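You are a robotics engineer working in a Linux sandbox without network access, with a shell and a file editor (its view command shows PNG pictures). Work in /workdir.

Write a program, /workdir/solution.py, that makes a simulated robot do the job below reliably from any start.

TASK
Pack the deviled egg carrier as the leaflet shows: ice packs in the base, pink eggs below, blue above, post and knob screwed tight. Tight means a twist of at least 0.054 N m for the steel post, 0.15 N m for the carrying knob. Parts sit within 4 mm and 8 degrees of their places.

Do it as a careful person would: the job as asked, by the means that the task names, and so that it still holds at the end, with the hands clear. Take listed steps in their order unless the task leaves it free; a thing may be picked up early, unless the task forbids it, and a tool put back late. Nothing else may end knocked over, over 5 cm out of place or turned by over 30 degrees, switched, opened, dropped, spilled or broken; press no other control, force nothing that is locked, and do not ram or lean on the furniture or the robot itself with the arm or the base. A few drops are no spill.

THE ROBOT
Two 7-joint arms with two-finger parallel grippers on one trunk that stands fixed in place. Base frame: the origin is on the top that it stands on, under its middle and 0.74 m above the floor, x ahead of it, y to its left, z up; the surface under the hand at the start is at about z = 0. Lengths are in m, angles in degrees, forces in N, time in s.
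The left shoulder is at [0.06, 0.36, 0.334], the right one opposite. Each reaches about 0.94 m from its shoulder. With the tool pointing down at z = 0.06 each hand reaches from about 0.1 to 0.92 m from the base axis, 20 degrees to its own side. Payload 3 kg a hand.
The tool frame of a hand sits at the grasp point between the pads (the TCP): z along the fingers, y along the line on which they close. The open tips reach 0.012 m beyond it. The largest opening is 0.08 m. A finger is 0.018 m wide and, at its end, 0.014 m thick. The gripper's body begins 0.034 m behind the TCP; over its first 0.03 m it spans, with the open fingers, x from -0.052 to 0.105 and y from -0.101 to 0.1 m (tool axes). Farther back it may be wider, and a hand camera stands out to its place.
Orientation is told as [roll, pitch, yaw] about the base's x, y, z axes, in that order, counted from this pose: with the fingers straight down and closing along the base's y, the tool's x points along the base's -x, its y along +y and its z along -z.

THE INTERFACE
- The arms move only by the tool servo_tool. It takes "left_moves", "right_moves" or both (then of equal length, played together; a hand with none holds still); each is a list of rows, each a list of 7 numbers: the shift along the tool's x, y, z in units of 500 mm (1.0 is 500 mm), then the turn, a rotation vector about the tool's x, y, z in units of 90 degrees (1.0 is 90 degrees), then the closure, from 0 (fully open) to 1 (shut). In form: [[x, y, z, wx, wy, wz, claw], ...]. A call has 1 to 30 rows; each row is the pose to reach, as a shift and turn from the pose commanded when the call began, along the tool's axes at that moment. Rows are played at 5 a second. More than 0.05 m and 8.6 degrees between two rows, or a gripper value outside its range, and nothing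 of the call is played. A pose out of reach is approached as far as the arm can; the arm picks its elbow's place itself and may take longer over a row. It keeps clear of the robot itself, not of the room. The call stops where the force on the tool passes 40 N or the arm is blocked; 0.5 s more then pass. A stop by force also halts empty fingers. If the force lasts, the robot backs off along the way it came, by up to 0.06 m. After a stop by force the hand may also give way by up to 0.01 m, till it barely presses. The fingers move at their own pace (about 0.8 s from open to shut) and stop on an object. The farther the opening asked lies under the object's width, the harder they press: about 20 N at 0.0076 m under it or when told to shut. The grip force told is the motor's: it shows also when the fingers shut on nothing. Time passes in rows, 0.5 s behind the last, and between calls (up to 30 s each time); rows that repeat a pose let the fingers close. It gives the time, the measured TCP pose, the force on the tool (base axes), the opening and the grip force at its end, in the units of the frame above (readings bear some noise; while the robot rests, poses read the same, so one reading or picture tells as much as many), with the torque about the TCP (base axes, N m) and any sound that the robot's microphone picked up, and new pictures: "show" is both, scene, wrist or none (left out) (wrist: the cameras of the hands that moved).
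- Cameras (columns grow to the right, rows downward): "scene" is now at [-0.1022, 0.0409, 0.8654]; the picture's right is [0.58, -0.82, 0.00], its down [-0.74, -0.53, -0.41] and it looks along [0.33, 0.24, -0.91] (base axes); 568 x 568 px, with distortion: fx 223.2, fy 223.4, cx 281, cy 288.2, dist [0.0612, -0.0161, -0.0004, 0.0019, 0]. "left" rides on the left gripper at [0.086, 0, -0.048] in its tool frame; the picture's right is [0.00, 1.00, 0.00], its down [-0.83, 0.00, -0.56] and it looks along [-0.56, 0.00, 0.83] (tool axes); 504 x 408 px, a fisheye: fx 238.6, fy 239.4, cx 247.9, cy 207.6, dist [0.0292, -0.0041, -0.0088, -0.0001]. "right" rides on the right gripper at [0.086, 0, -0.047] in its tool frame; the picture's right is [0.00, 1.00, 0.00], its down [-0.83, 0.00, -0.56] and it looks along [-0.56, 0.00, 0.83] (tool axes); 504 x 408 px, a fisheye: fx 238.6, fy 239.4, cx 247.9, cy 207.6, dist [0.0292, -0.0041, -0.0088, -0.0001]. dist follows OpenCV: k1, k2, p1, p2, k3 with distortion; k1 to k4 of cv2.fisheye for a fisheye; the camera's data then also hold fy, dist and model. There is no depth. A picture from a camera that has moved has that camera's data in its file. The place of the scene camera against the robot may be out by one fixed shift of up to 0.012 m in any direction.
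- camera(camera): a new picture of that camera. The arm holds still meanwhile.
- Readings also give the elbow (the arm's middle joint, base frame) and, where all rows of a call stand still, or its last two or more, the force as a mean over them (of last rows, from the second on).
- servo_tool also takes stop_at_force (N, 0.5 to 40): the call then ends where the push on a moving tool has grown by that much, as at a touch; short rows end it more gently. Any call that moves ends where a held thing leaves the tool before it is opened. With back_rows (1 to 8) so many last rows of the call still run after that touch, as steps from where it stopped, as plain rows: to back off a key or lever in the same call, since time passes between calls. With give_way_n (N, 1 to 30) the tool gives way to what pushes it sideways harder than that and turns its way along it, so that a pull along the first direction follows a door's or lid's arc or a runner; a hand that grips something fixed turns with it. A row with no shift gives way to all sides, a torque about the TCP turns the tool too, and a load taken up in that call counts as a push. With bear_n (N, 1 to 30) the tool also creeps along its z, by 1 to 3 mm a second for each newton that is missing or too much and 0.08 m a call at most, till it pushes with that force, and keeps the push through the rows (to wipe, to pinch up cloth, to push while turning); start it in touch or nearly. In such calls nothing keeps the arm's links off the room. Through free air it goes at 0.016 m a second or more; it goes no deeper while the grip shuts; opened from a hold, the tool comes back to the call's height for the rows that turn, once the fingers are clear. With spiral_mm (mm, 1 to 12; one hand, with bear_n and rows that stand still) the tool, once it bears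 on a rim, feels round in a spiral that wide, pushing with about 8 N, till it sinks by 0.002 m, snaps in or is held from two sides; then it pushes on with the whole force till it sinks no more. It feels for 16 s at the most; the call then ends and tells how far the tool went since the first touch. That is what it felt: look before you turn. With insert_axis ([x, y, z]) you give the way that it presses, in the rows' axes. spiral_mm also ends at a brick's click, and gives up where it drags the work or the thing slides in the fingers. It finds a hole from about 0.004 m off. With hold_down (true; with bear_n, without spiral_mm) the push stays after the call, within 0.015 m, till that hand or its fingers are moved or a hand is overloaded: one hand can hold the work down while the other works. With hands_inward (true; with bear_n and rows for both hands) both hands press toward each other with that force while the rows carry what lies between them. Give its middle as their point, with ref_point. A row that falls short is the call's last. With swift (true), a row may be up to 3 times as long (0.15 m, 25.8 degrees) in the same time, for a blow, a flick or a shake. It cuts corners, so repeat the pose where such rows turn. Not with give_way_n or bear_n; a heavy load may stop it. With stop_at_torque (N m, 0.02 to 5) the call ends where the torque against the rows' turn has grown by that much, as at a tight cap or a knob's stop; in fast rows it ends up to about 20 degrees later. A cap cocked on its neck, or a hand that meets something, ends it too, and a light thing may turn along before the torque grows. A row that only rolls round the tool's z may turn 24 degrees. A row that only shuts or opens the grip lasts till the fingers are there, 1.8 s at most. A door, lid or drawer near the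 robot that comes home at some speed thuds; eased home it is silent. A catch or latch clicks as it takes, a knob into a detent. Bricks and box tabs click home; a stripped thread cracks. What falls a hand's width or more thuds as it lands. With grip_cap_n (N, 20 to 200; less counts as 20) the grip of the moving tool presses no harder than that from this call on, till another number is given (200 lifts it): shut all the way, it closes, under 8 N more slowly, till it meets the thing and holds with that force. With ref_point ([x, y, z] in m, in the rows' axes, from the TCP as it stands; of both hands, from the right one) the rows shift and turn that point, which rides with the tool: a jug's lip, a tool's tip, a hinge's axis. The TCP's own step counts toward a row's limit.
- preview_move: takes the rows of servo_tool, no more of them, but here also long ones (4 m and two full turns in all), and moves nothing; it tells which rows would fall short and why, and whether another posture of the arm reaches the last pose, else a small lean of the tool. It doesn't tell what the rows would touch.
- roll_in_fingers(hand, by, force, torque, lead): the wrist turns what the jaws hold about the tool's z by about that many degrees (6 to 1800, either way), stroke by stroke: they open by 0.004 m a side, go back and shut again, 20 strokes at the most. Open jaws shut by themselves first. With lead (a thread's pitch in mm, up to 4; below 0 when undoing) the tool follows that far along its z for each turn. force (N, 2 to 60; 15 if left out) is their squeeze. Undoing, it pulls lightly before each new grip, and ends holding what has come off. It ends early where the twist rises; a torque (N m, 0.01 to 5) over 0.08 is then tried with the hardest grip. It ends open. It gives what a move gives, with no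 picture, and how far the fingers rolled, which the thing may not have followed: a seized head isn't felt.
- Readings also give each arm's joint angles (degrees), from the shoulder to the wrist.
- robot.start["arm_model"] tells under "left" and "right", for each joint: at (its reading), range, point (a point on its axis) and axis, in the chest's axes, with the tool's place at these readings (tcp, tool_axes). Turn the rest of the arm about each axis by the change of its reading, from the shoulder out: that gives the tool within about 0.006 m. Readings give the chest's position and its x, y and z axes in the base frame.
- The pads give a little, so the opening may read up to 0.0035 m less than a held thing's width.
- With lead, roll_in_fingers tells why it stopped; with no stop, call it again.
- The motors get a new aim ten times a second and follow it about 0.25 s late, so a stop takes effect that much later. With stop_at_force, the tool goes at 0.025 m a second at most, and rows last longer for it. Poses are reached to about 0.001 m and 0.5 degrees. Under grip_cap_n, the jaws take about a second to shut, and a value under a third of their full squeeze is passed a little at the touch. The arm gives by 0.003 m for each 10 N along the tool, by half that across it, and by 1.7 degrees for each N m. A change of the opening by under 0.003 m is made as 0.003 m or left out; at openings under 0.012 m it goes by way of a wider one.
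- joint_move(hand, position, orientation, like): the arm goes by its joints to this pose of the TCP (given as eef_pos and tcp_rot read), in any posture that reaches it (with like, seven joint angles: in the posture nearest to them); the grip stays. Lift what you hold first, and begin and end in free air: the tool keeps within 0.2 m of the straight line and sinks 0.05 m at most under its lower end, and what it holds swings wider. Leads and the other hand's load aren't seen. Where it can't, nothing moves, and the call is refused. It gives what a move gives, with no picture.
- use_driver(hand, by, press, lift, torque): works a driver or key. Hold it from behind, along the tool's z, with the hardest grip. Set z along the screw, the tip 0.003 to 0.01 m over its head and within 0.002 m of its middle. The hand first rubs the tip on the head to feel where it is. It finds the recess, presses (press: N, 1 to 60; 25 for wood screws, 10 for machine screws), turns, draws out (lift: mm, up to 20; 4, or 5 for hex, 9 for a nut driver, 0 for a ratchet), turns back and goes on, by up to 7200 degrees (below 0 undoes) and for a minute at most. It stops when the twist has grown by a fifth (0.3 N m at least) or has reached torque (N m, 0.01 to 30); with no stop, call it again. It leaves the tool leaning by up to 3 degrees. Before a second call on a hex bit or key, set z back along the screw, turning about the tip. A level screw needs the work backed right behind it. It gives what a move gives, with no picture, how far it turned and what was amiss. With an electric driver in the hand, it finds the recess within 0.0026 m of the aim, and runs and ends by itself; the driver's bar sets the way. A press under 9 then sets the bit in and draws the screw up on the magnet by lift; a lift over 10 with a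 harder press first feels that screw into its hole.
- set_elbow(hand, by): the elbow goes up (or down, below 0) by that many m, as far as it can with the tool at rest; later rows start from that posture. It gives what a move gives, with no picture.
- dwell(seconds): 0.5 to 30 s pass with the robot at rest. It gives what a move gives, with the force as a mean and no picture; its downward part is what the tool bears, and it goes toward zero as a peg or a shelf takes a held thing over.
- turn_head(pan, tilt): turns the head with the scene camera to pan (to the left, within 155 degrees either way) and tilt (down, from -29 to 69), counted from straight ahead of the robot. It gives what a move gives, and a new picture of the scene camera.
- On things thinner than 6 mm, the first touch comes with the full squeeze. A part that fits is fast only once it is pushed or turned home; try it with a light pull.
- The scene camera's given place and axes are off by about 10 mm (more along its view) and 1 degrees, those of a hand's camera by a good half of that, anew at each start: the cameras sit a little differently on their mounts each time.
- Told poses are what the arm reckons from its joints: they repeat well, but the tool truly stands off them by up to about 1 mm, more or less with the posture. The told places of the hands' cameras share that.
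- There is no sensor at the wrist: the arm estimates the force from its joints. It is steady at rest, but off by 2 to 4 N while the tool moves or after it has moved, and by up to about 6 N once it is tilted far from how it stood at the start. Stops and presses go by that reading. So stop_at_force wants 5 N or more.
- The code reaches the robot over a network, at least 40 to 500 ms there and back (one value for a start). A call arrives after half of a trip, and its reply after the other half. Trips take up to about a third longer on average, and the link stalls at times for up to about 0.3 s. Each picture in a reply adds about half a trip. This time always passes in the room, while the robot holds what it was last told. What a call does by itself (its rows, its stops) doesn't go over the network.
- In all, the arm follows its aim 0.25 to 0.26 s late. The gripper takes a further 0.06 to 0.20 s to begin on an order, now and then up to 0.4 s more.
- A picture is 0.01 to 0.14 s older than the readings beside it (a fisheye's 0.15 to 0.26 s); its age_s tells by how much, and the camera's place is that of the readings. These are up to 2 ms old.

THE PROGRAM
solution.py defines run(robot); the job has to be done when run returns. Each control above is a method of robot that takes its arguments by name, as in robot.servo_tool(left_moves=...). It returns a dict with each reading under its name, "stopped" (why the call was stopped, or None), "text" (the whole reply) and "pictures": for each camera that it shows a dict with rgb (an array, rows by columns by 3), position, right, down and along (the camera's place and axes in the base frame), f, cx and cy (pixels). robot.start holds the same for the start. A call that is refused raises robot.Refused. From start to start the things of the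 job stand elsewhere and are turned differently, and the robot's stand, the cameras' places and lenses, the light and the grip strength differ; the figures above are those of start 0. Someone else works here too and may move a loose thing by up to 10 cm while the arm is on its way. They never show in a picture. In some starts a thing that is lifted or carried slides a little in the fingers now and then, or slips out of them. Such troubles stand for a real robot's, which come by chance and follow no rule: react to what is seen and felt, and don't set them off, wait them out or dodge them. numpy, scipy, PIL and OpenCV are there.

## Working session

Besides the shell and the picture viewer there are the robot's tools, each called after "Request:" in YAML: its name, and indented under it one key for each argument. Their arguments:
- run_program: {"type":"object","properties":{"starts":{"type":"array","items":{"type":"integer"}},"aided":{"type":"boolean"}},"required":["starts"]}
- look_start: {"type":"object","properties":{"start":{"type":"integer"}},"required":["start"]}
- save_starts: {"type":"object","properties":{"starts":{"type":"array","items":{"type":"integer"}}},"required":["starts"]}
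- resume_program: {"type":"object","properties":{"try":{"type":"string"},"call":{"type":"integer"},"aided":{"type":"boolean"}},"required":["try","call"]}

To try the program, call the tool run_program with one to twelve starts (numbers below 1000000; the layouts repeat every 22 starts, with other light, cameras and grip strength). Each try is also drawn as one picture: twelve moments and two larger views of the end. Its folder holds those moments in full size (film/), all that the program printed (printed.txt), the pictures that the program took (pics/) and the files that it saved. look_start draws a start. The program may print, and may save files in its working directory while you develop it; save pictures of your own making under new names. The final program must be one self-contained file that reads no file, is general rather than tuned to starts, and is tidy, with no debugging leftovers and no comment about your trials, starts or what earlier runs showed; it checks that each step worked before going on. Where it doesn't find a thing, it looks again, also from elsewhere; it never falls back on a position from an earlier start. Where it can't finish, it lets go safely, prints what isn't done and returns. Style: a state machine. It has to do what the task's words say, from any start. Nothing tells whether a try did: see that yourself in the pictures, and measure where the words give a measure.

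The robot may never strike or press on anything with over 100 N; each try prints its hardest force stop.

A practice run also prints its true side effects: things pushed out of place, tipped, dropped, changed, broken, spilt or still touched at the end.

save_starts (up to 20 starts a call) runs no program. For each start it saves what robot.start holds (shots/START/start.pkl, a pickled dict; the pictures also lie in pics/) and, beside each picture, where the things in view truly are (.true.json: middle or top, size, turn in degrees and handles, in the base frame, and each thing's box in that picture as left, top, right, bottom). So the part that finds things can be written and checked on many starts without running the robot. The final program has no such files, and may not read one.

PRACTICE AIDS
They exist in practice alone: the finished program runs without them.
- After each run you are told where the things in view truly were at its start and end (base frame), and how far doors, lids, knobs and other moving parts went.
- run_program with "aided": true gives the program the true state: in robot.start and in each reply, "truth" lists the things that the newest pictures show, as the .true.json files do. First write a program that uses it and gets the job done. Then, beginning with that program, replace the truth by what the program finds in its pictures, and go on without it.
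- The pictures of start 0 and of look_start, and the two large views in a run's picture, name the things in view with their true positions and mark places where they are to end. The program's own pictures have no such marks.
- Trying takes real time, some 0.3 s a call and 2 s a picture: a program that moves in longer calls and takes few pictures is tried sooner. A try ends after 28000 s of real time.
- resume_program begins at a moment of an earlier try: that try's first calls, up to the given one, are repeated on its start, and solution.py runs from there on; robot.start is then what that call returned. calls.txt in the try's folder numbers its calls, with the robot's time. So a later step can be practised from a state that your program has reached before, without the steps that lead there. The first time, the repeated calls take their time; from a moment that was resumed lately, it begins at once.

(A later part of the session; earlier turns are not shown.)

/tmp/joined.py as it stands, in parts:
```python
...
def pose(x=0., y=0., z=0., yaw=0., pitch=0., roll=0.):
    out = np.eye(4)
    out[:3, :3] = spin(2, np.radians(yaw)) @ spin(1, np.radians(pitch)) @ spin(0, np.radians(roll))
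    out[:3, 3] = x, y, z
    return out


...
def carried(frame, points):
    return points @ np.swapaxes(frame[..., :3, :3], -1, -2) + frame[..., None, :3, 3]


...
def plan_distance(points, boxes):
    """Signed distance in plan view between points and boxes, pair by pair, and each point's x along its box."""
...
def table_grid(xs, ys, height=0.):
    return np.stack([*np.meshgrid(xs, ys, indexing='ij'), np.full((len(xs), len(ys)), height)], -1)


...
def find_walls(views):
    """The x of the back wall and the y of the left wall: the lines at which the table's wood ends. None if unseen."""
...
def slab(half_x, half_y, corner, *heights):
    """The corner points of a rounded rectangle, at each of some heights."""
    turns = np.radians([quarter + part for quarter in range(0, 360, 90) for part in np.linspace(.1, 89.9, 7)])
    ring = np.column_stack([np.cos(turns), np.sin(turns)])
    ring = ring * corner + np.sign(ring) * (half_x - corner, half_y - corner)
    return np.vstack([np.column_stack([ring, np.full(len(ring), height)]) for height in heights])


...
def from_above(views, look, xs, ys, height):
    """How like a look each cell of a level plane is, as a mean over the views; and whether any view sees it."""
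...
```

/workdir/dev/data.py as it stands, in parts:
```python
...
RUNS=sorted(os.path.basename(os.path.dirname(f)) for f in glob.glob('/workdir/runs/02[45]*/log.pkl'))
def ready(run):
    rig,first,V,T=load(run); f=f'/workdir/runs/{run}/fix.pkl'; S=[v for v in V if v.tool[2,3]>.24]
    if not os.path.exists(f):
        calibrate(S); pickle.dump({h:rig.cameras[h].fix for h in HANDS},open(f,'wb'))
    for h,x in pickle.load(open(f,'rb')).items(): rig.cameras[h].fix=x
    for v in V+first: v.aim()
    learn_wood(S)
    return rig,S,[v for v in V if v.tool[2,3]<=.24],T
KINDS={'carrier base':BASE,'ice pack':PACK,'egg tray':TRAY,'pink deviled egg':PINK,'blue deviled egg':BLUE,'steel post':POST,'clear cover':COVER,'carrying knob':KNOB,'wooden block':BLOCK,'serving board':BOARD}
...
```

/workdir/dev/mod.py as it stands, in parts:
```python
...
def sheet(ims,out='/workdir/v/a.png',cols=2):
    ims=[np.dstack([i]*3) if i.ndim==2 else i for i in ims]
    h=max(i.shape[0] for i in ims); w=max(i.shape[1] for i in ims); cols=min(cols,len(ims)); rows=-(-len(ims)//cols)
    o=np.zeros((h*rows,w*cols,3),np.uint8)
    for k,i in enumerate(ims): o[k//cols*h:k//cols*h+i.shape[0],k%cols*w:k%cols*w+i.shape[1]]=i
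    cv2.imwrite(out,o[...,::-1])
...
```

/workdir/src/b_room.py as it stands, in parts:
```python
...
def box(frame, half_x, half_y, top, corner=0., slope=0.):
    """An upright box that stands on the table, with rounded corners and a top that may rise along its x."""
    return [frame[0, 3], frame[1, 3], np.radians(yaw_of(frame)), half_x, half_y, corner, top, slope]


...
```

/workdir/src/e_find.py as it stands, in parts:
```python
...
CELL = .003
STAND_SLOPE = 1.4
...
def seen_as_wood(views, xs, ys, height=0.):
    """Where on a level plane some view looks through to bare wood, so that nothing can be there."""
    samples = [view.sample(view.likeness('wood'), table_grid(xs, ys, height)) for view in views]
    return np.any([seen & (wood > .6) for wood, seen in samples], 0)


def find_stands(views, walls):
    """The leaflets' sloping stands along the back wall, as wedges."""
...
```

```bash
cd /workdir && cat src/e_find.py src/f_rig.py
```

```text
# ---------------------------------------------------------------------------------------------------------------------
# Finding things in pictures
# ---------------------------------------------------------------------------------------------------------------------

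CELL = .003
STAND_SLOPE = 1.4

# How far a pose may be off: metres along the thing's x, y, z and radians about them.
FLAT = np.array([.02, .02, .0005, 1e-4, 1e-4, .5])
FREE = np.array([.02, .02, .01, .3, .3, .5])


def outline(view, points, count=64):
    """Points spread round the outline of a convex piece as a view sees it, and the outward direction in the picture."""
    ways = points - view.place
    axes = np.linalg.svd(ways.mean(0)[None])[2]
    seen = ways @ axes.T
    flat = seen[:, 1:] / np.abs(seen[:, :1]).clip(1e-3)
    ring = cv2.convexHull(np.float32(flat * 1000), returnPoints=False)[:, 0]
    corners = points[np.append(ring, ring[0])]
    unit = (corners - view.place) / np.linalg.norm(corners - view.place, axis=1, keepdims=True)
    run = np.append(0, np.cumsum(np.linalg.norm(np.diff(unit, axis=0), axis=1))) * view.focal[0]
    stops = np.linspace(0, run[-1], int(np.clip(run[-1] / 3, 10, count)), endpoint=False)
    behind, here, ahead = (np.column_stack([np.interp(stops + by, run[:-1], column, period=run[-1])
                                            for column in corners[:-1].T]) for by in (-1, 0, 1))
    along = view.project(ahead) - view.project(behind)
    outward = along[:, ::-1] * (1, -1) / np.linalg.norm(along, axis=1, keepdims=True).clip(1e-9)
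    return here, outward * np.sign((outward * (view.project(here) - view.project(points.mean(0)))).sum())


def edges(view, image, points, outward, reach):
    """Across each outline point, the offset in pixels at which a look ends (NaN if nowhere), and if it is in view."""
    offsets = np.arange(-reach - 3, reach + 3.1, .5)
    pixels = view.project(points)[:, None] + offsets[:, None] * outward[:, None]
    values, seen = view.sample(image, None, pixels)
    seen = seen[:, np.abs(offsets) < 3.1].all(1)
    drop = np.minimum(values[:, :-12], values[:, 3:-9]) - np.maximum(values[:, 9:-3], values[:, 12:])
    slope = values[:, 5:-7] - values[:, 7:-5]
    best = np.argmax((drop.clip(None, .8) + .5 * slope.clip(0, 1)) * np.exp(-.5 * (offsets[6:-6] / reach) ** 2), axis=1)
    rows = np.arange(len(points))
    colours = view.sample(view.rgb, None, pixels)[0].astype(float)
    change = np.linalg.norm(colours[:, 2:] - colours[:, :-2], axis=-1)
    window = best[:, None] + np.arange(1, 10)
    weights = change[rows[:, None], window] ** 3 + 1e-9
    found = (offsets[window + 1] * weights).sum(1) / weights.sum(1)
    return np.where(seen & (drop[rows, best] > .3), found, np.nan), seen


def nudged(frame, by):
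    step = np.eye(4)
    step[:3, :3], step[:3, 3] = cv2.Rodrigues(by[3:])[0], by[:3]
    return frame @ step


def fit(pieces, guess, views, doubt, reaches=(8, 5, 3, 2), hidden=None):
    """Moves a guessed pose till its outlines lie on the edges in the pictures.

    Gives the pose, the share of the outline in view that agrees with it, and how many outline points were in view.
    """
    images = {(view, look): view.likeness(look) for view in views for _, look, _ in pieces}
    by = np.zeros(6)
    for reach in reaches:
        marks, in_view = [], 0
        frame = nudged(guess, by)
        for view, (corners, look, roughness) in itertools.product(views, pieces):
            points, outward = outline(view, carried(frame, corners))
            offsets, seen = edges(view, images[view, look], points, outward, reach)
            if hidden is not None:
                seen &= ~hidden(view, points)
            used = seen & ~np.isnan(offsets)
            in_view += seen.sum()
            slack = np.hypot(1, roughness * view.focal[0] / np.linalg.norm(points.mean(0) - view.place))
            aims, outward = ((view.project(points) * outward).sum(1) + offsets) / slack, outward / slack
            marks.append((view, carried(np.linalg.inv(frame), points[used]), outward[used], aims[used]))

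        def misses(trial):
            moved = nudged(guess, trial)
            return np.concatenate([(view.project(carried(moved, own)) * outward).sum(1) - aims
                                   for view, own, outward, aims in marks])

        miss = misses(by)
        slopes = np.column_stack([(misses(by + step) - miss) / 1e-5 for step in np.eye(6) * 1e-5])
        step = np.zeros(6)
        for tolerance in np.geomspace(reach, reach / 4, 5):
            weighted = slopes.T / (1 + ((miss + slopes @ step) / tolerance) ** 2) ** 2 / 4
            step = -np.linalg.solve(weighted @ slopes + np.diag(doubt ** -2), weighted @ miss + by / doubt ** 2)
        by = by + step
    return nudged(guess, by), float((np.abs(misses(by)) < 1.2).sum() / max(in_view, 1)), int(in_view)


def views_of(views, frame, count=6):
    """The nearest views that have a place in clear sight."""
    point = frame[None, :3, 3] + (0, 0, .01)
    views = [view for view in views if view.sample(view.clear, point)[1][0]]
    return sorted(views, key=lambda view: np.linalg.norm(view.place - point))[:count]


def from_above(views, look, xs, ys, height):
    """How like a look each cell of a level plane is, as a mean over the views; and whether any view sees it."""
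    grid = table_grid(xs, ys, height)
    total, weight = np.zeros((2, len(xs), len(ys)), np.float32)
    for view in views:
        values, seen = view.sample(view.likeness(look), grid)
        if look == 'pale':
            on_wood = seen * view.sample(view.likeness('wood yolk'), grid)[0]
            usual = cv2.blur(values * on_wood, (99, 99)) / (cv2.blur(on_wood, (99, 99)) + 1e-6)
            values = ((values - usual) * on_wood).clip(-.5, 1.2)
        nearness = seen * ((view.place[2] - height) / ((grid - view.place) ** 2).sum(-1)) ** 2
        total += values * nearness
        weight += nearness
    return total / (weight + 1e-9), weight > 0


def candidates(kind, views, xs, ys, count):
    """The likeliest poses of a kind of thing lying on the table, by how well its mark fits the views from above."""
    height, half_x, half_y, corner, band, look = kind.mark
    image, seen = from_above(views, look, xs, ys, height)
    span = np.arange(-(size := int((np.hypot(half_x, half_y) + .02) / CELL)), size + 1) * CELL
    yaws = np.arange(0, 360 / kind.turns, 10 if half_x > .03 else 22.5) if kind.turns and corner < half_x else [0.]
    scores = []
    for yaw in yaws:
        rim = plan_distance(table_grid(span, span), np.array(box(pose(yaw=yaw), half_x, half_y, 0, corner)))[0]
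        inside, around = (rim < 0) & (rim > -band), (rim > .003) & (rim < .016)
        scores.append(cv2.filter2D(image, -1, inside / inside.sum() - around / around.sum()))
    best, score = np.argmax(scores, 0), np.max(scores, 0) * seen
    found = []
    while len(found) < count and score.max() > .22:
        i, j = np.unravel_index(np.argmax(score), score.shape)
        found.append((pose(xs[i], ys[j], 0, yaws[best[i, j]]), score[i, j]))
        cv2.circle(score, (int(j), int(i)), int(max(1.6 * half_y, .03) / CELL), 0, -1)
    return found


def pin_down(kind, guess, views):
    """A thing's pose from a rough place, with its turn still open; and how well the pictures agree."""
    views = views_of(views, guess)
    if not views:
        return guess, 0.
    round_mark = kind.mark[3] == kind.mark[1]
    yaws = [0] if kind.turns != 2 or kind in (PACK, BOARD) else np.arange(0, 180, 22.5) if round_mark else (0, 90)
    doubt = FREE if kind in EGGS else FLAT
    trials = [fit(kind.outlines, guess @ pose(yaw=yaw), views[:4], doubt, (7, 5, 3)) for yaw in yaws]
    return fit(kind.outlines, max(trials, key=lambda trial: trial[1])[0], views, doubt, (5, 3, 2, 2))[:2]


def find(kind, views, xs, ys, count, taken):
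    """Up to count things of a kind that lie on the table outside the boxes that are taken, the surest first."""
    found = []
    for guess, score in candidates(kind, views, xs, ys, count + 8):
        others = np.array(taken + [each for _, frame in found for each in boxes_of(kind, frame)])
        if plan_distance(guess[:3, 3], others)[0].min() > .004:
            frame, agreement = pin_down(kind, guess, views)
            if agreement > .45 and apart(frame, guess) < .015:
                found.append((agreement + score, frame))
    return [frame for _, frame in sorted(found, key=lambda each: -each[0])[:count]]


def seen_as_wood(views, xs, ys, height=0.):
    """Where on a level plane some view looks through to bare wood, so that nothing can be there."""
    samples = [view.sample(view.likeness('wood'), table_grid(xs, ys, height)) for view in views]
    return np.any([seen & (wood > .6) for wood, seen in samples], 0)


def find_stands(views, walls):
    """The leaflets' sloping stands along the back wall, as wedges."""
    xs, ys = np.arange(walls[0] - .22, walls[0] - .1, CELL), np.arange(-.9, walls[1] - .01, CELL)
    wood = seen_as_wood(views, xs, ys)
    covered = np.concatenate([[0], cv2.medianBlur(np.uint8(wood[-20:].mean(0) < .3)[None], 5)[0], [0]])
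    stands = []
    for first, last in np.flatnonzero(np.diff(covered)).reshape(-1, 2):
        if (last - first) * CELL > .25:
            feet = xs[0] + CELL * np.argmax(np.cumsum(wood[:, first:last] - .5, 0), 0)
            foot = np.percentile(feet[feet > xs[0]], 30) if (feet > xs[0]).any() else xs[0]
            depth = walls[0] - foot
            stands.append(box(pose(foot + depth / 2, (ys[first] + ys[last - 1]) / 2), depth / 2,
                              (last - first) * CELL / 2 + .003, STAND_SLOPE * depth / 2, slope=STAND_SLOPE))
    return stands


def find_clutter(views, walls, known):
    """Boxes round whatever else stands on the table, as high as the views leave possible."""
    xs, ys = np.arange(.09, walls[0] - .04, .01), np.arange(-.7, walls[1] - .03, .01)
    filled = ~seen_as_wood(views, xs, ys)
    filled &= plan_distance(table_grid(xs, ys)[:, :, None], np.array(known))[0].min(-1) > .02
    filled = cv2.morphologyEx(np.uint8(filled), cv2.MORPH_OPEN, np.ones((3, 3))) > 0
    tops = filled * .03
    for height in np.arange(.03, .28, .02):
        filled = filled & ~seen_as_wood(views, xs, ys, height)
        tops[filled] = height + .02
    tops = tops[:len(xs) // 4 * 4, :len(ys) // 4 * 4].reshape(len(xs) // 4, 4, -1, 4).max((1, 3))
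    return [box(pose(xs[4 * i] + .015, ys[4 * j] + .015), .022, .022, tops[i, j]) for i, j in np.argwhere(tops > 0)]


# ---------------------------------------------------------------------------------------------------------------------
# The robot's controls
# ---------------------------------------------------------------------------------------------------------------------

FULL_OPENING = .08


class Trouble(Exception):
    """A step did not go as planned."""


class Rig:
    """The robot's controls in terms of poses, and its latest readings."""

    def __init__(self, robot):
        self.robot, self.state = robot, dict(robot.start)
        self.cameras = {name: Camera() for name in HANDS + ('scene',)}
        self.asked = {hand: self.opening(hand) for hand in HANDS}
        self.mounts = {}
        for hand in HANDS:
            picture, frame = robot.start['pictures'][hand], np.eye(4)
            frame[:3] = np.array([picture[key] for key in ('right', 'down', 'along', 'position')]).T
            self.mounts[hand] = np.linalg.inv(self.tool(hand)) @ frame

    def call(self, name, **arguments):
        try:
            reply = getattr(self.robot, name)(**arguments)
        except self.robot.Refused as refusal:
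            raise Trouble(f'{name} was refused: {refusal}') from refusal
        self.state.update(reply)
        return reply

    def tool(self, hand):
        roll, pitch, yaw = self.state[hand + '_tcp_rot']
        return pose(*self.state[hand + '_eef_pos'], yaw, pitch, roll) @ DOWN

    def joints(self, hand):
        return np.array(self.state[hand + '_joint angles'], float)

    def opening(self, hand):
        return float(self.state[hand + '_gripper_width'])

    def view_of(self, name, picture):
        parts = [TRUNK_BALLS]
        for hand in HANDS:
            if hand == name:
                parts += [arm_balls(hand, link_frames(hand, self.joints(hand)), (0, 1, 2, 3)),
                          placed_balls(self.tool(hand), finger_balls(self.opening(hand))) - (0, 0, 0, .005)]
            else:
                parts.append(whole_arm(hand, self.joints(hand)))
        return View(picture, self.cameras[name], np.vstack(parts) + (0, 0, 0, .008))

    def look(self, name):
        return self.view_of(name, self.call('camera', camera=name)['pictures'][name])

    def aim(self, hand, target, heading, lean, distance):
        """The tool pose at which the hand's camera looks at a point."""
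        tool = pose(yaw=heading) @ DOWN @ pose(pitch=lean)
        return shifted(tool, target - (tool @ self.mounts[hand] @ (0, 0, distance, 1))[:3])

    def swing(self, hand, goal, splits=3):
        """Goes straight in joint space, in pieces so short that the arm has no cause to seek a way of its own."""
        start = self.joints(hand)
        track = tool_at(hand, np.linspace(start, goal, 13))[:, :3, 3]
        bow = np.linalg.norm(track - np.linspace(track[0], track[-1], 13), axis=1).max()
        if not splits or (bow < .12 and track[:, 2].min() > track[[0, -1], 2].min() - .03):
            tool = tool_at(hand, goal) @ DOWN
            try:
                reply = self.call('joint_move', hand=hand, position=tool[:3, 3].tolist(), like=goal.tolist(),
                                  orientation=Rotation.from_matrix(tool[:3, :3]).as_euler('xyz', True).tolist())
            except Trouble:
                if not splits:
                    raise
            else:
                if reply['stopped']:
                    raise Trouble(f'the {hand} arm was stopped on its way: {reply["stopped"]}')
                return
        self.swing(hand, (start + goal) / 2, splits - 1)
        self.swing(hand, goal, splits - 1)

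    def slide(self, hand, goals, step=.015, opening=None, **options):
        """Moves the tool straight from pose to pose. Tells why it was stopped, if it was."""
        if opening is not None:
            self.asked[hand] = float(np.clip(opening, 0, FULL_OPENING))
        start = last = self.tool(hand)
        rows = []
        for goal in goals:
            count = int(max(np.linalg.norm((goal - last)[:3, 3]) / step, turn_between(last, goal) / 7)) + 1
            for move in np.linalg.inv(start) @ between(last, goal, np.arange(1, count + 1) / count):
                turn = Rotation.from_matrix(move[:3, :3]).as_rotvec()
                rows.append([*(move[:3, 3] / .5).tolist(), *(turn * 2 / np.pi).tolist(),
                             1 - self.asked[hand] / FULL_OPENING])
            last = goal
        return self.call('servo_tool', **{hand + '_moves': rows}, **options)['stopped']

    def set_opening(self, hand, opening, **options):
        self.slide(hand, [self.tool(hand)], opening=opening, **options)
```

```bash
cd /workdir && for f in mod data rec mock s1 t_find t_close lay; do echo "#### $f"; cat dev/$f.py; done; ls runs
```

```text
#### mod
"""Concatenate src modules and exec them: from mod import *"""
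import glob,sys,pickle,time,json,os
_src=''.join(open(f).read() for f in sorted(glob.glob('/workdir/src/*.py')))
open('/tmp/joined.py','w').write(_src)
exec(compile(_src,'/tmp/joined.py','exec'))
np.set_printoptions(precision=3,suppress=True,linewidth=180)
def sheet(ims,out='/workdir/v/a.png',cols=2):
    ims=[np.dstack([i]*3) if i.ndim==2 else i for i in ims]
    h=max(i.shape[0] for i in ims); w=max(i.shape[1] for i in ims); cols=min(cols,len(ims)); rows=-(-len(ims)//cols)
    o=np.zeros((h*rows,w*cols,3),np.uint8)
    for k,i in enumerate(ims): o[k//cols*h:k//cols*h+i.shape[0],k%cols*w:k%cols*w+i.shape[1]]=i
    cv2.imwrite(out,o[...,::-1])
def start_of(s): return pickle.load(open(f'/workdir/shots/{s}/start.pkl','rb'))
#### data
import sys; sys.path.insert(0,'/workdir/dev')
from mod import *
class Fake:
    Refused=Exception
    def __init__(s,start): s.start=start
def load(run):
    """rig, list of (hand, view, truth) for every camera call, merged truth"""
    log=pickle.load(open(f'/workdir/runs/{run}/log.pkl','rb')); rig=Rig(Fake(log[0][2])); out=[]; T={}
    first=[rig.view_of(h,log[0][2]['pictures'][h]) for h in HANDS]
    for name,k,r in log:
        if isinstance(r,str): continue
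        rig.state.update(r)
        if name=='camera':
            v=rig.view_of(k['camera'],r['pictures'][k['camera']]); v.hand=k['camera']; v.truth=r.get('truth'); v.tool=rig.tool(v.hand) if v.hand in HANDS else None; v.t=rig.state['time']; out.append(v)
            for t in r.get('truth') or []: T[(t['name'],tuple(np.round(t['centre'],2)))]=t
    return rig,first,out,list(T.values())
RUNS=sorted(os.path.basename(os.path.dirname(f)) for f in glob.glob('/workdir/runs/02[45]*/log.pkl'))
def ready(run):
    rig,first,V,T=load(run); f=f'/workdir/runs/{run}/fix.pkl'; S=[v for v in V if v.tool[2,3]>.24]
    if not os.path.exists(f):
        calibrate(S); pickle.dump({h:rig.cameras[h].fix for h in HANDS},open(f,'wb'))
    for h,x in pickle.load(open(f,'rb')).items(): rig.cameras[h].fix=x
    for v in V+first: v.aim()
    learn_wood(S)
    return rig,S,[v for v in V if v.tool[2,3]<=.24],T
KINDS={'carrier base':BASE,'ice pack':PACK,'egg tray':TRAY,'pink deviled egg':PINK,'blue deviled egg':BLUE,'steel post':POST,'clear cover':COVER,'carrying knob':KNOB,'wooden block':BLOCK,'serving board':BOARD}
def tpose(t): return pose(*t['centre'][:2],t['foot_top_z'][0],t['yaw'])
def overlay(v,pieces,F,scale=4,pad=14,size=380):
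    P=[outline(v,carried(F,p))[0] for p,*_ in pieces]; uv=v.project(np.vstack(P)); lo=uv.min(0)-pad; hi=uv.max(0)+pad; scale=size/(hi-lo).max(); c=(lo+hi)/2
    M=np.array([[scale,0,size/2-c[0]*scale],[0,scale,size/2-c[1]*scale]]); im=cv2.warpAffine(v.rgb,M,(size,size),flags=cv2.INTER_CUBIC)
    im=np.uint8(255*(im/max(np.percentile(im,99),1)).clip(0,1)**.8)
    for p in uv: cv2.circle(im,tuple(np.int32((M@np.r_[p,1])*16)),20,(255,0,0),-1,cv2.LINE_AA,4)
    return im
#### rec


class Recorder:
    """Development only: logs every call and reply."""
    def __init__(self, robot):
        import time
        self.r, self.start, self.Refused, self.log, self.t0, self.clock = robot, robot.start, robot.Refused, [('start', {}, robot.start)], time.time(), time.time
    def __getattr__(self, name):
        def call(**k):
            try:
                reply = getattr(self.r, name)(**k)
            except self.Refused as e:
                self.log.append((name, k, str(e))); print('   refused', name, str(e)[:150]); raise
            self.log.append((name, k, reply)); return reply
        return call
    def save(self):
        import pickle, time
        pickle.dump(self.log, open('log.pkl', 'wb')); print('calls', len(self.log), 'real', round(self.clock() - self.t0), 'cpu', round(time.process_time()))

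_run = run
def run(robot):
    rec = Recorder(robot)
    try:
        _run(rec)
    finally:
        rec.save()
#### mock
"""A kinematic stand-in for the robot: no pictures, no physics."""
import sys; sys.path.insert(0,'/workdir/dev')
from mod import *
from lay import layout
class Mock:
    class Refused(Exception): pass
    def __init__(s,n):
        s.start=start_of(n); s.st={k:v for k,v in s.start.items()}; s.st['truth']=layout(n); s.n=0
    def put(s,h,q):
        T=tool_at(h,q)@DOWN; s.st['time']+=1.2+np.abs(np.array(s.st[h+'_joint angles'])-q).max()/45; s.st['time']=round(s.st['time'],1)
        s.st[h+'_joint angles']=np.round(q,1).tolist(); s.st[h+'_eef_pos']=np.round(T[:3,3],4).tolist(); s.st[h+'_tcp_rot']=np.round(Rotation.from_matrix(T[:3,:3]).as_euler('xyz',True),1).tolist()
    def joint_move(s,hand,position,orientation,like): s.put(hand,np.array(like)); s.n+=1; return dict(s.st)
    def camera(s,camera): return dict(s.st)
if __name__=='__main__':
    exec(open(sys.argv[1]).read())
    for n in map(int,sys.argv[2:]):
        t=time.time(); m=Mock(n); print('== start',n); run(m); print('moves',m.n,'cpu',round(time.time()-t,1))
#### s1


def run(robot):
    rig = Rig(robot)
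    V = [rig.view_of(h, robot.start['pictures'][h]) for h in HANDS]
    learn_wood(V); walls = find_walls(V) - .012
    blanket = [box(pose(.45, .3), .35, 1.2, .14), box(pose(walls[0] - .1, .3), .1, 1.2, .14, slope=1.4)]
    truth = {}
    def note():
        for t in rig.state.get('truth', []): truth[(t['name'], tuple(np.round(t['centre'], 2)))] = t
    def go(hand, tools, boxes):
        space = Space(hand, walls, boxes, rig.joints(OTHER[hand]))
        for tool in tools:
            if space.tool_gap(tool[None])[0] < .01: continue
            Q = space.free_postures(tool, .01)
            if not len(Q): continue
            cost = strain(Q) + np.abs(Q - rig.joints(hand)).max(1) / 200
            q = Q[np.argmin(cost)]
            if strain(q) > 1.6: continue
            way = space.route(rig.joints(hand), q)
            if way is None: print('no route'); continue
            for w in way: rig.swing(hand, w)
            return True
        print('NONE', hand); return False
    def park(hand):
        y = SHOULDER[hand][1] - .03 if hand == 'left' else -.5
        go(hand, [pose(x, y, .6, yaw) @ DOWN for x in (.42, .38) for yaw in (0, -20)], blanket)
    park('right')
    for hand in HANDS:
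        far, near = (walls[1] - .22, .2) if hand == 'left' else (-.24, .1)
        s = 1 if hand == 'left' else -1
        for x, y, turn, lean, d in ((.2, far, 0, 32, .4), (.42, far, -70 * s, 15, .36), (.36, (far + near) / 2, -150 * s, 15, .4), (.2, near, -60 * s, 30, .38), (.42, near, 70 * s, 15, .36), (.5, (far + near) / 2, 0, 0, .36)):
            az = np.degrees(np.arctan2(y - SHOULDER[hand][1], x - .06))
            tools = [rig.aim(hand, np.array([x + dx, y + dy, 0]), az + turn + dt, lean + dl, d + dd) for dx, dy, dt, dl, dd in
                     sorted(itertools.product((0, .05, .1), (0, -.05, -.1), (0, 25, -25, 50, -50), (0, -12, 12), (0, .05)), key=lambda v: v[0] / .05 - v[1] / .05 + abs(v[2]) / 25 + abs(v[3]) / 12 + v[4] / .05)]
            if go(hand, tools, blanket):
                rig.look(hand); note()
        boxes = [blanket[1], box(pose(.45, walls[1] - 1.32), .3, .3, .1)] + [box(pose(*t['centre'][:2], 0, t['yaw']), t['size'][0] / 2, t['size'][1] / 2, t['foot_top_z'][1]) for t in truth.values() if 'leaflet' not in t['name']]
        keys = ('base', 'ice', 'tray', 'blue dev', 'pink dev', 'post', 'knob', 'cover')
        for key in keys if CLOSE else ():
            L = [t for t in truth.values() if key in t['name'] and (t['centre'][1] > walls[1] - .7) == (hand == 'left' if walls[1] > .7 else hand == 'left') and (walls[1] > .7 or hand == 'left') or key in t['name'] and walls[1] < .7 and hand == 'right' and 'dev' not in key]
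            if walls[1] < .7 and hand == 'left' and 'dev' not in key: continue
            if not L: continue
            t = max(L, key=lambda t: abs(t['tilt']) + t['centre'][0])
            x, y = t['centre'][:2]; z = t['foot_top_z'][1] - (.024 if key == 'post' else .006)
            az = np.degrees(np.arctan2(y - SHOULDER[hand][1], x - .06))
            tools = [pose(x, y, z, az + dt) @ DOWN @ pose(pitch=l) @ pose(z=-.075) for l in (0, 15, 30) for dt in (0, 40, -40, 90, -90)]
            if go(hand, tools, boxes):
                rig.look(hand); note()
        if hand == 'left':
            blanket, keep = boxes, blanket
            park('left'); blanket = keep
        else:
            pass
CLOSE = True
#### t_find
import sys; sys.path.insert(0,'/workdir/dev')
from data import *
ims=[]
def draw(im,b,xs,ys,col):
    F=pose(b[0],b[1],0,np.degrees(b[2])); P=carried(F,slab(b[3],b[4],max(b[5],1e-4),0))
    cv2.polylines(im,[np.int32(np.c_[(ys[-1]-P[:,1])/CELL,(xs[-1]-P[:,0])/CELL]*16)],True,col,1,cv2.LINE_AA,4)
for run in RUNS[int(sys.argv[1])::2]:
    rig,S,C,T=ready(run); t0=time.time(); W=find_walls(S); xs,ys=np.arange(0,W[0],CELL),np.arange(-.5,W[1],CELL)
    stands=find_stands(S,W); taken=ROBOT_FEET+stands; out=[]; all_=[]
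    for k,n in((BASE,1),(TRAY,2),(COVER,1),(PACK,2),(KNOB,1),(PINK,4),(BLUE,4),(BOARD,1),(BLOCK,1)):
        L=find(k,S,xs,ys,n,taken if k is not BOARD else ROBOT_FEET+stands); tr=[t for t in T if KINDS.get(t['name']) is (POST if k is BLOCK else k)]
        if len(L)<n: out.append(f'MISSING {k.name}')
        for F in L:
            taken=taken+boxes_of(k,F); q=fit(k.outlines,F,views_of(S,F),FLAT,(2,))[1]
            if not tr: continue
            c=(F@(0,0,.0155 if k in EGGS else 0,1))[:3]; t=min(tr,key=lambda t:np.hypot(*(c[:2]-t['centre'][:2]))); d=np.hypot(*(c[:2]-t['centre'][:2]))*1000
            dy=wrapped(yaw_of(F)-t['yaw']+(90 if k is BOARD else 0),360/k.turns) if k.turns else 0; dz=(F[2,3]-t['foot_top_z'][0])*1000 if k in EGGS and not t['tilt'] else 0
            if d>2.5 or abs(dy)>(5 if k in EGGS else 1.5) or abs(dz)>2.5 or abs(tilt_of(F)-t['tilt'])>6 or q<.6: out.append(f'{k.name} d{d:.1f} yaw{dy:.0f} dz{dz:.1f} tilt{tilt_of(F):.0f}/{t["tilt"]} q{q:.2f}')
    cl=find_clutter(S,W,taken); print(run,round(time.time()-t0,1),len(cl),[np.round([b[0]-b[3],b[1]-b[4],b[1]+b[4]],3).tolist() for b in stands],out)
    ys=np.arange(-.75,W[1],CELL); im=np.uint8(np.dstack([seen_as_wood(S,xs,ys)*110]*3))[::-1,::-1].copy()
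    for b in taken: draw(im,b,xs,ys,(0,255,0))
    for b in cl: draw(im,b,xs,ys,(255,int(255-b[6]*850),0))
    ims.append(im)
sheet(ims,f'v/f{sys.argv[1]}.png',cols=3)
#### t_close
import sys; sys.path.insert(0,'/workdir/dev')
from data import *
want=sys.argv[1].split(','); ims=[]; E={}; rng=np.random.default_rng(0)
for run in RUNS:
    rig,S,C,T=ready(run)
    for v in C:
        aim=(v.tool@(0,0,.075,1))[:3]; t=min([t for t in v.truth if t['name'] in KINDS and KINDS[t['name']] not in(BLOCK,BOARD)],key=lambda t:np.hypot(*(aim[:2]-t['centre'][:2]))); k=KINDS[t['name']]
        if k.name.split()[-1] not in want or t['tilt']: continue
        F=tpose(t)
        if k is POST:
            k=BLOCK; F[2,3]=0; F=max([fit(k.outlines,F@pose(yaw=a),[v],FLAT) for a in range(0,90,15)],key=lambda r:r[1])[0]
        G=F@pose(*rng.normal(0,.0015,2),0,rng.normal(0,2))
        A,q,n=fit(k.outlines,G,[v],FLAT); B,q2,_=fit(k.outlines,G,[v],FREE)
        H=pose(*F[:3,3],yaw_of(v.tool@DOWN)); loc=lambda X:(np.linalg.inv(H)@X)[:3,3]*1000
        E.setdefault(k.name.split()[-1],[]).append([*loc(A)[:2],wrapped(yaw_of(A)-yaw_of(F)),q,*loc(B),tilt_of(B),q2])
        im=overlay(v,k.outlines+(POST.outlines if k is BLOCK else ()),A,size=300); cv2.putText(im,f'{run[9:]} {q:.2f}',(3,15),0,.5,(255,255,0)); ims.append((k.name.split()[-1],im))
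for k,e in E.items(): e=np.array(e); print(k,len(e),'mean',e.mean(0).round(2),'sd',e.std(0).round(2),'minq',e[:,3].min().round(2))
n=int(sys.argv[2]); sheet([im for k in E for im in [i for kk,i in ims if kk==k][:n]],cols=6)
#### lay
import json,pickle,numpy as np
def layout(s):
    seen={}
    for c in ('scene','left','right'):
        d=json.load(open(f'/workdir/shots/{s}/pics/000_{c}.true.json'))
        for t in d['things']: seen[(t['name'],tuple(t['centre']))]=t
    return list(seen.values())
if __name__=='__main__':
    for s in range(22):
        L=layout(s); o=[]
        for key,n in (('base','B'),('ice','I'),('tray','T'),('post','P'),('knob','K'),('cover','C')):
            o.append(n+' '+' '.join(f"({t['centre'][0]*1000:.0f},{t['centre'][1]*1000:.0f}"+(f",{t['yaw']:.0f})" if n in 'BITC' else ')') for t in L if key in t['name']))
        print(s,' '.join(o),'eggs',sum('deviled' in t['name'] for t in L), sorted({t['name'] for t in L if not any(k in t['name'] for k in('base','ice','tray','post','knob','cover','deviled'))}))
003_start1
004_start0
005_start0
006_start0
007_start18
008_start0
009_start0
010_start0
011_start18
012_start7
013_start7
014_start7
015_start7
016_start7
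017_start7
018_start7
019_start7
020_start7
021_start7
022_start7
023_start7
024_start0
024_start17
024_start7
025_start1
025_start12
025_start13
025_start15
025_start19
025_start2
025_start3
025_start5
025_start8
025_start9
```

```bash
cd /workdir && cat > dev/t_wood.py <<'EOF'
import sys; sys.path.insert(0,'/workdir/dev')
from data import *
ims=[]
for run in RUNS[int(sys.argv[1])::2]:
    rig,S,C,T=ready(run); W=find_walls(S); xs,ys=np.arange(0,W[0],CELL),np.arange(-.75,W[1],CELL)
    im,seen=from_above(S,'wood',xs,ys,0.)
    im=np.uint8(np.dstack([im*255,im*255,np.where(seen,im*255,120)]))[::-1,::-1].copy()
    for t in T:
        if t['name'] not in KINDS:
            P=carried(pose(*t['centre'][:2],0,t['yaw']),slab(t['size'][0]/2,t['size'][1]/2,1e-4,0))
            cv2.polylines(im,[np.int32(np.c_[(ys[-1]-P[:,1])/CELL,(xs[-1]-P[:,0])/CELL]*16)],True,(255,0,0),1,cv2.LINE_AA,4)
    cv2.putText(im,run[9:],(3,15),0,.5,(255,0,0)); ims.append(im)
    print(run,W,[(t['name'],t['centre'],t['size'],t['yaw']) for t in T if t['name'] not in KINDS and 'leaf' in t['name']])
sheet(ims,'v/a.png',cols=2)
EOF
python3 dev/t_wood.py 0
```

```text
024_start0 [0.723 0.915] [('leaflet', [0.629, 0.443, 0.133], [0.42, 0.193, 0.265], -91.0)]
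024_start7 [0.723 0.612] []
025_start12 [0.726 0.816] [('leaflet', [0.622, 0.353, 0.133], [0.42, 0.193, 0.265], -89.0)]
025_start15 [0.72  1.014] [('leaflet', [0.627, 0.495, 0.133], [0.42, 0.193, 0.265], -89.0), ('leaflet', [0.616, -0.305, 0.133], [0.42, 0.193, 0.265], -90.0)]
025_start2 [0.723 0.915] [('leaflet', [0.619, 0.428, 0.133], [0.42, 0.193, 0.265], -90.0)]
025_start5 [0.726 0.615] []
025_start9 [0.723 0.612] []
```

View /workdir/v/a.png

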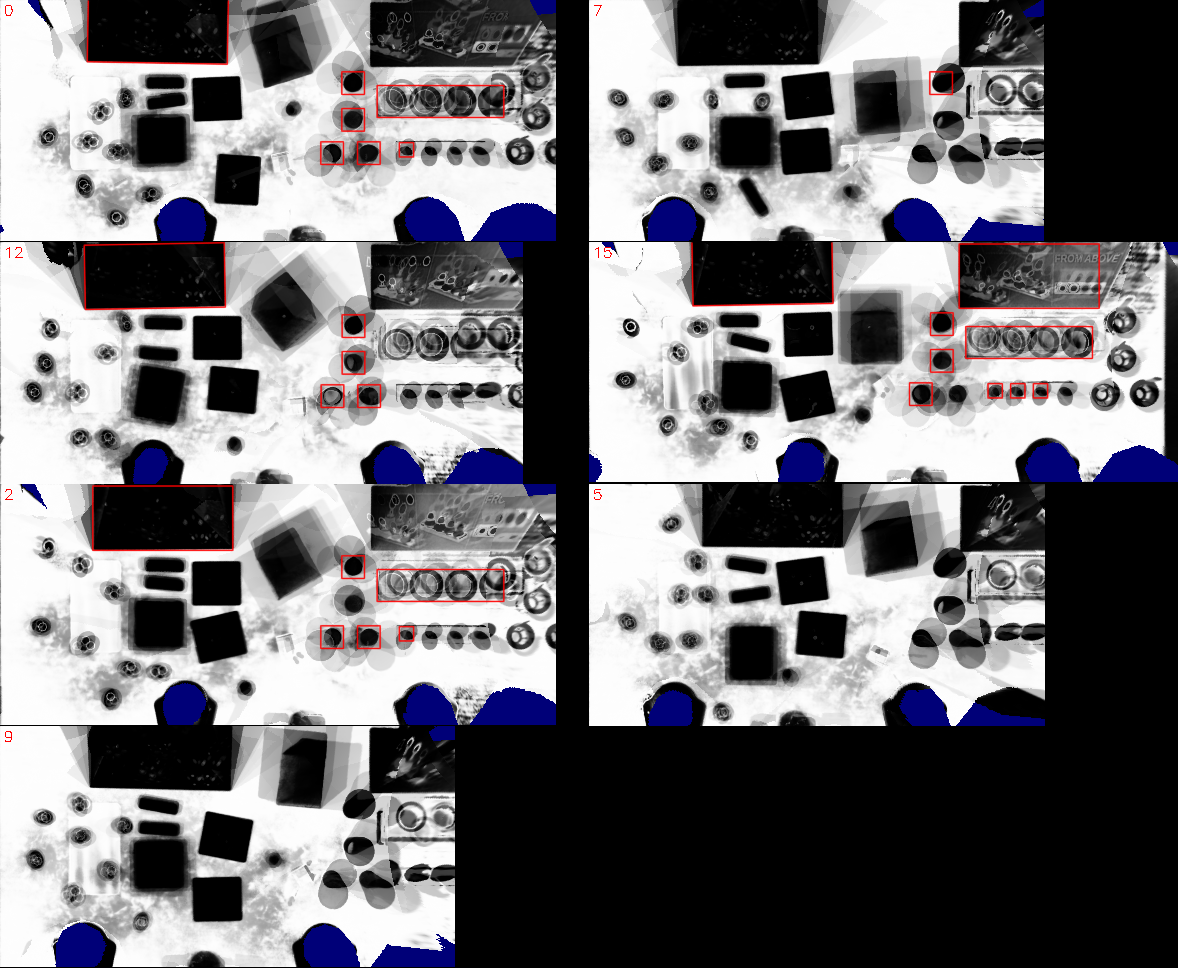

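View /workdir/start0/pics/000_scene.png

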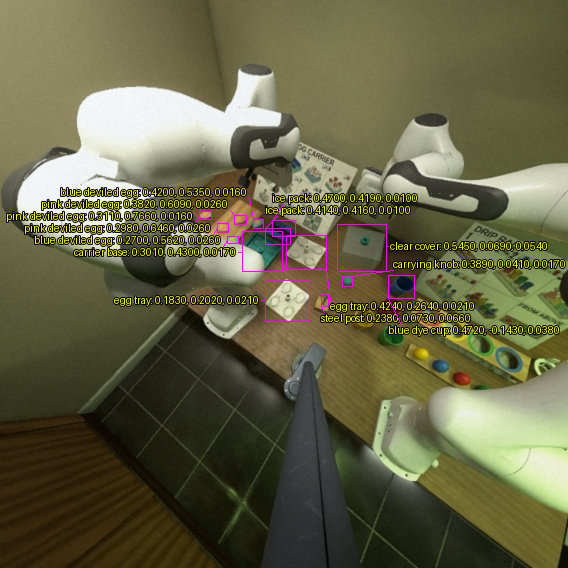

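```bash
cd /workdir && python3 - <<'EOF'
s=open('src/e_find.py').read()
i=s.index('def seen_as_wood')
s=s[:i]+'''def find_stands(views, walls):
    """The leaflets' sloping stands along the back wall, as wedges."""
    xs, ys = np.arange(walls[0] - .25, walls[0] - .13, CELL), np.arange(-.9, walls[1] - .01, CELL)
    bare = from_above(views, 'wood', xs, ys, 0.)[0] > BARE
    covered = np.concatenate([[0], cv2.medianBlur(np.uint8(bare[-12:].mean(0) < .5)[None], 5)[0], [0]])
    stands = []
    for first, last in np.flatnonzero(np.diff(covered)).reshape(-1, 2):
        if (last - first) * CELL > .25:
            feet = xs[np.argmax(np.cumsum(bare[:, first:last] - .3, 0), 0)]
            depth = walls[0] - (np.median(feet[feet > xs[0]]) if (feet > xs[0]).any() else xs[0])
            stands.append(box(pose(walls[0] - depth / 2, (ys[first] + ys[last - 1]) / 2), depth / 2,
                              (last - first) * CELL / 2 + .003, STAND_SLOPE * depth / 2, slope=STAND_SLOPE))
    return stands


def find_clutter(views, walls, known):
    """Tiles that cover whatever else stands on the table, and whatever part of the table has not been seen."""
    xs, ys = np.arange(.09, walls[0] - .04, .01), np.arange(-.7, walls[1] - .03, .01)
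    filled = from_above(views, 'wood', xs, ys, 0.)[0] < BARE
    filled &= plan_distance(table_grid(xs, ys)[:, :, None], np.array(known))[0].min(-1) > .015
    filled = cv2.morphologyEx(np.uint8(filled), cv2.MORPH_OPEN, np.ones((3, 3)))
    tiles = filled[:len(xs) // 3 * 3, :len(ys) // 3 * 3].reshape(len(xs) // 3, 3, -1, 3).sum((1, 3))
    return [box(pose(xs[3 * i + 1], ys[3 * j + 1]), .022, .022, CLUTTER_HEIGHT, .01) for i, j in np.argwhere(tiles > 1)]
'''
s=s.replace("STAND_SLOPE = 1.4\n","BARE = .55\nSTAND_SLOPE = 1.4\nCLUTTER_HEIGHT = .08\n")
open('src/e_find.py','w').write(s)
s=open('dev/t_find.py').read()
s=s.replace("np.uint8(np.dstack([seen_as_wood(S,xs,ys)*110]*3))","np.uint8(np.dstack([from_above(S,'wood',xs,ys,0.)[0]*150]*3))").replace("(255,int(255-b[6]*850),0)","(255,80,0)")
open('dev/t_find.py','w').write(s)
EOF
(python3 dev/t_find.py 0 | cut -c1-170 &  python3 dev/t_find.py 1 | cut -c1-170; wait); python3 dev/t_close.py egg,base,pack,tray,knob,cover,post 3
```

```text
024_start17 6.2 66 [[0.467, -0.904, -0.541], [0.473, -0.163, 0.29]] []
025_start1 6.0 70 [[0.473, -0.904, -0.493], [0.473, -0.085, 0.371]] []
025_start13 6.0 76 [[0.521, -0.904, -0.586], [0.521, -0.127, 0.32]] []
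025_start19 6.5 121 [[0.521, -0.508, -0.19], [0.533, 0.224, 0.668]] ['pink egg d1.5 yaw0 dz0.8 tilt7/0 q0.81']
025_start3 6.9 105 [[0.509, -0.904, -0.571], [0.518, -0.502, -0.19], [0.518, 0.197, 0.641]] ['ice pack d2.7 yaw1 dz0.0 tilt0/0 q0.80']
025_start8 6.3 76 [[0.518, -0.904, -0.568], [0.524, -0.082, 0.371]] []
024_start0 6.7 120 [[0.521, -0.778, -0.508], [0.518, -0.505, -0.19], [0.532, 0.233, 0.677]] ['pink egg d0.8 yaw-2 dz2.5 tilt5/0 q0.81', 'pink egg d0.1 yaw-1 dz3.2 tilt4/0
024_start7 5.9 76 [[0.521, -0.904, -0.577], [0.524, -0.091, 0.356]] []
025_start12 6.3 109 [[0.521, -0.592, -0.289], [0.524, 0.137, 0.587]] ['pink egg d0.7 yaw3 dz2.9 tilt4/0 q0.92', 'pink egg d0.2 yaw3 dz3.0 tilt5/0 q0.81', 'blue egg d0.6 y
025_start15 6.9 126 [[0.521, -0.355, -0.091], [0.53, 0.281, 0.725]] ['blue egg d0.9 yaw-3 dz1.2 tilt7/0 q0.86']
025_start2 6.8 108 [[0.527, -0.475, -0.193], [0.524, 0.212, 0.662]] ['pink egg d0.8 yaw-2 dz2.7 tilt3/0 q0.85', 'pink egg d1.1 yaw0 dz3.3 tilt4/0 q0.72']
025_start5 5.8 80 [[0.521, -0.904, -0.493], [0.533, -0.169, 0.287]] ['pink egg d0.6 yaw-0 dz2.9 tilt3/0 q0.94', 'pink egg d1.1 yaw-2 dz3.9 tilt4/0 q0.91', 'pink egg d1.0 
025_start9 5.9 62 [[0.518, -0.904, -0.49], [0.53, -0.094, 0.35]] []
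base 13 mean [0.18 0.16 0.01 0.8  0.16 0.14 0.44 0.6  0.96] sd [1.07 0.89 0.31 0.15 0.98 0.74 1.29 0.26 0.03] minq 0.53
pack 13 mean [ 0.79  0.14  0.13  0.91  1.03 -0.21 -0.67  1.72  0.97] sd [1.03 0.74 0.26 0.07 0.72 0.73 1.37 1.41 0.05] minq 0.8
tray 13 mean [ 0.11  0.18 -0.2   0.87 -0.19  0.11  0.88  0.23  0.98] sd [0.77 0.69 0.58 0.13 0.85 0.55 1.33 0.14 0.02] minq 0.57
egg 15 mean [ 1.53 -0.11 -0.96  0.89  0.86 -0.17  0.69  1.77  0.9 ] sd [2.17 0.7  2.22 0.22 1.85 0.71 1.16 0.49 0.22] minq 0.07
block 13 mean [-0.01  0.    0.02  0.87 -0.66 -0.03  1.19  1.53  0.87] sd [0.01 0.01 0.04 0.15 1.57 0.46 1.78 2.33 0.14] minq 0.5
knob 10 mean [ 1.1   0.84 -0.35  0.89  0.25  1.    0.26  6.13  0.94] sd [1.04 0.72 3.6  0.11 1.61 1.36 2.35 5.45 0.07] minq 0.66
cover 12 mean [1.22 0.65 0.06 0.68 2.41 0.97 1.17 2.03 0.72] sd [0.91 0.65 0.53 0.11 3.25 1.19 1.8  1.53 0.08] minq 0.54
```

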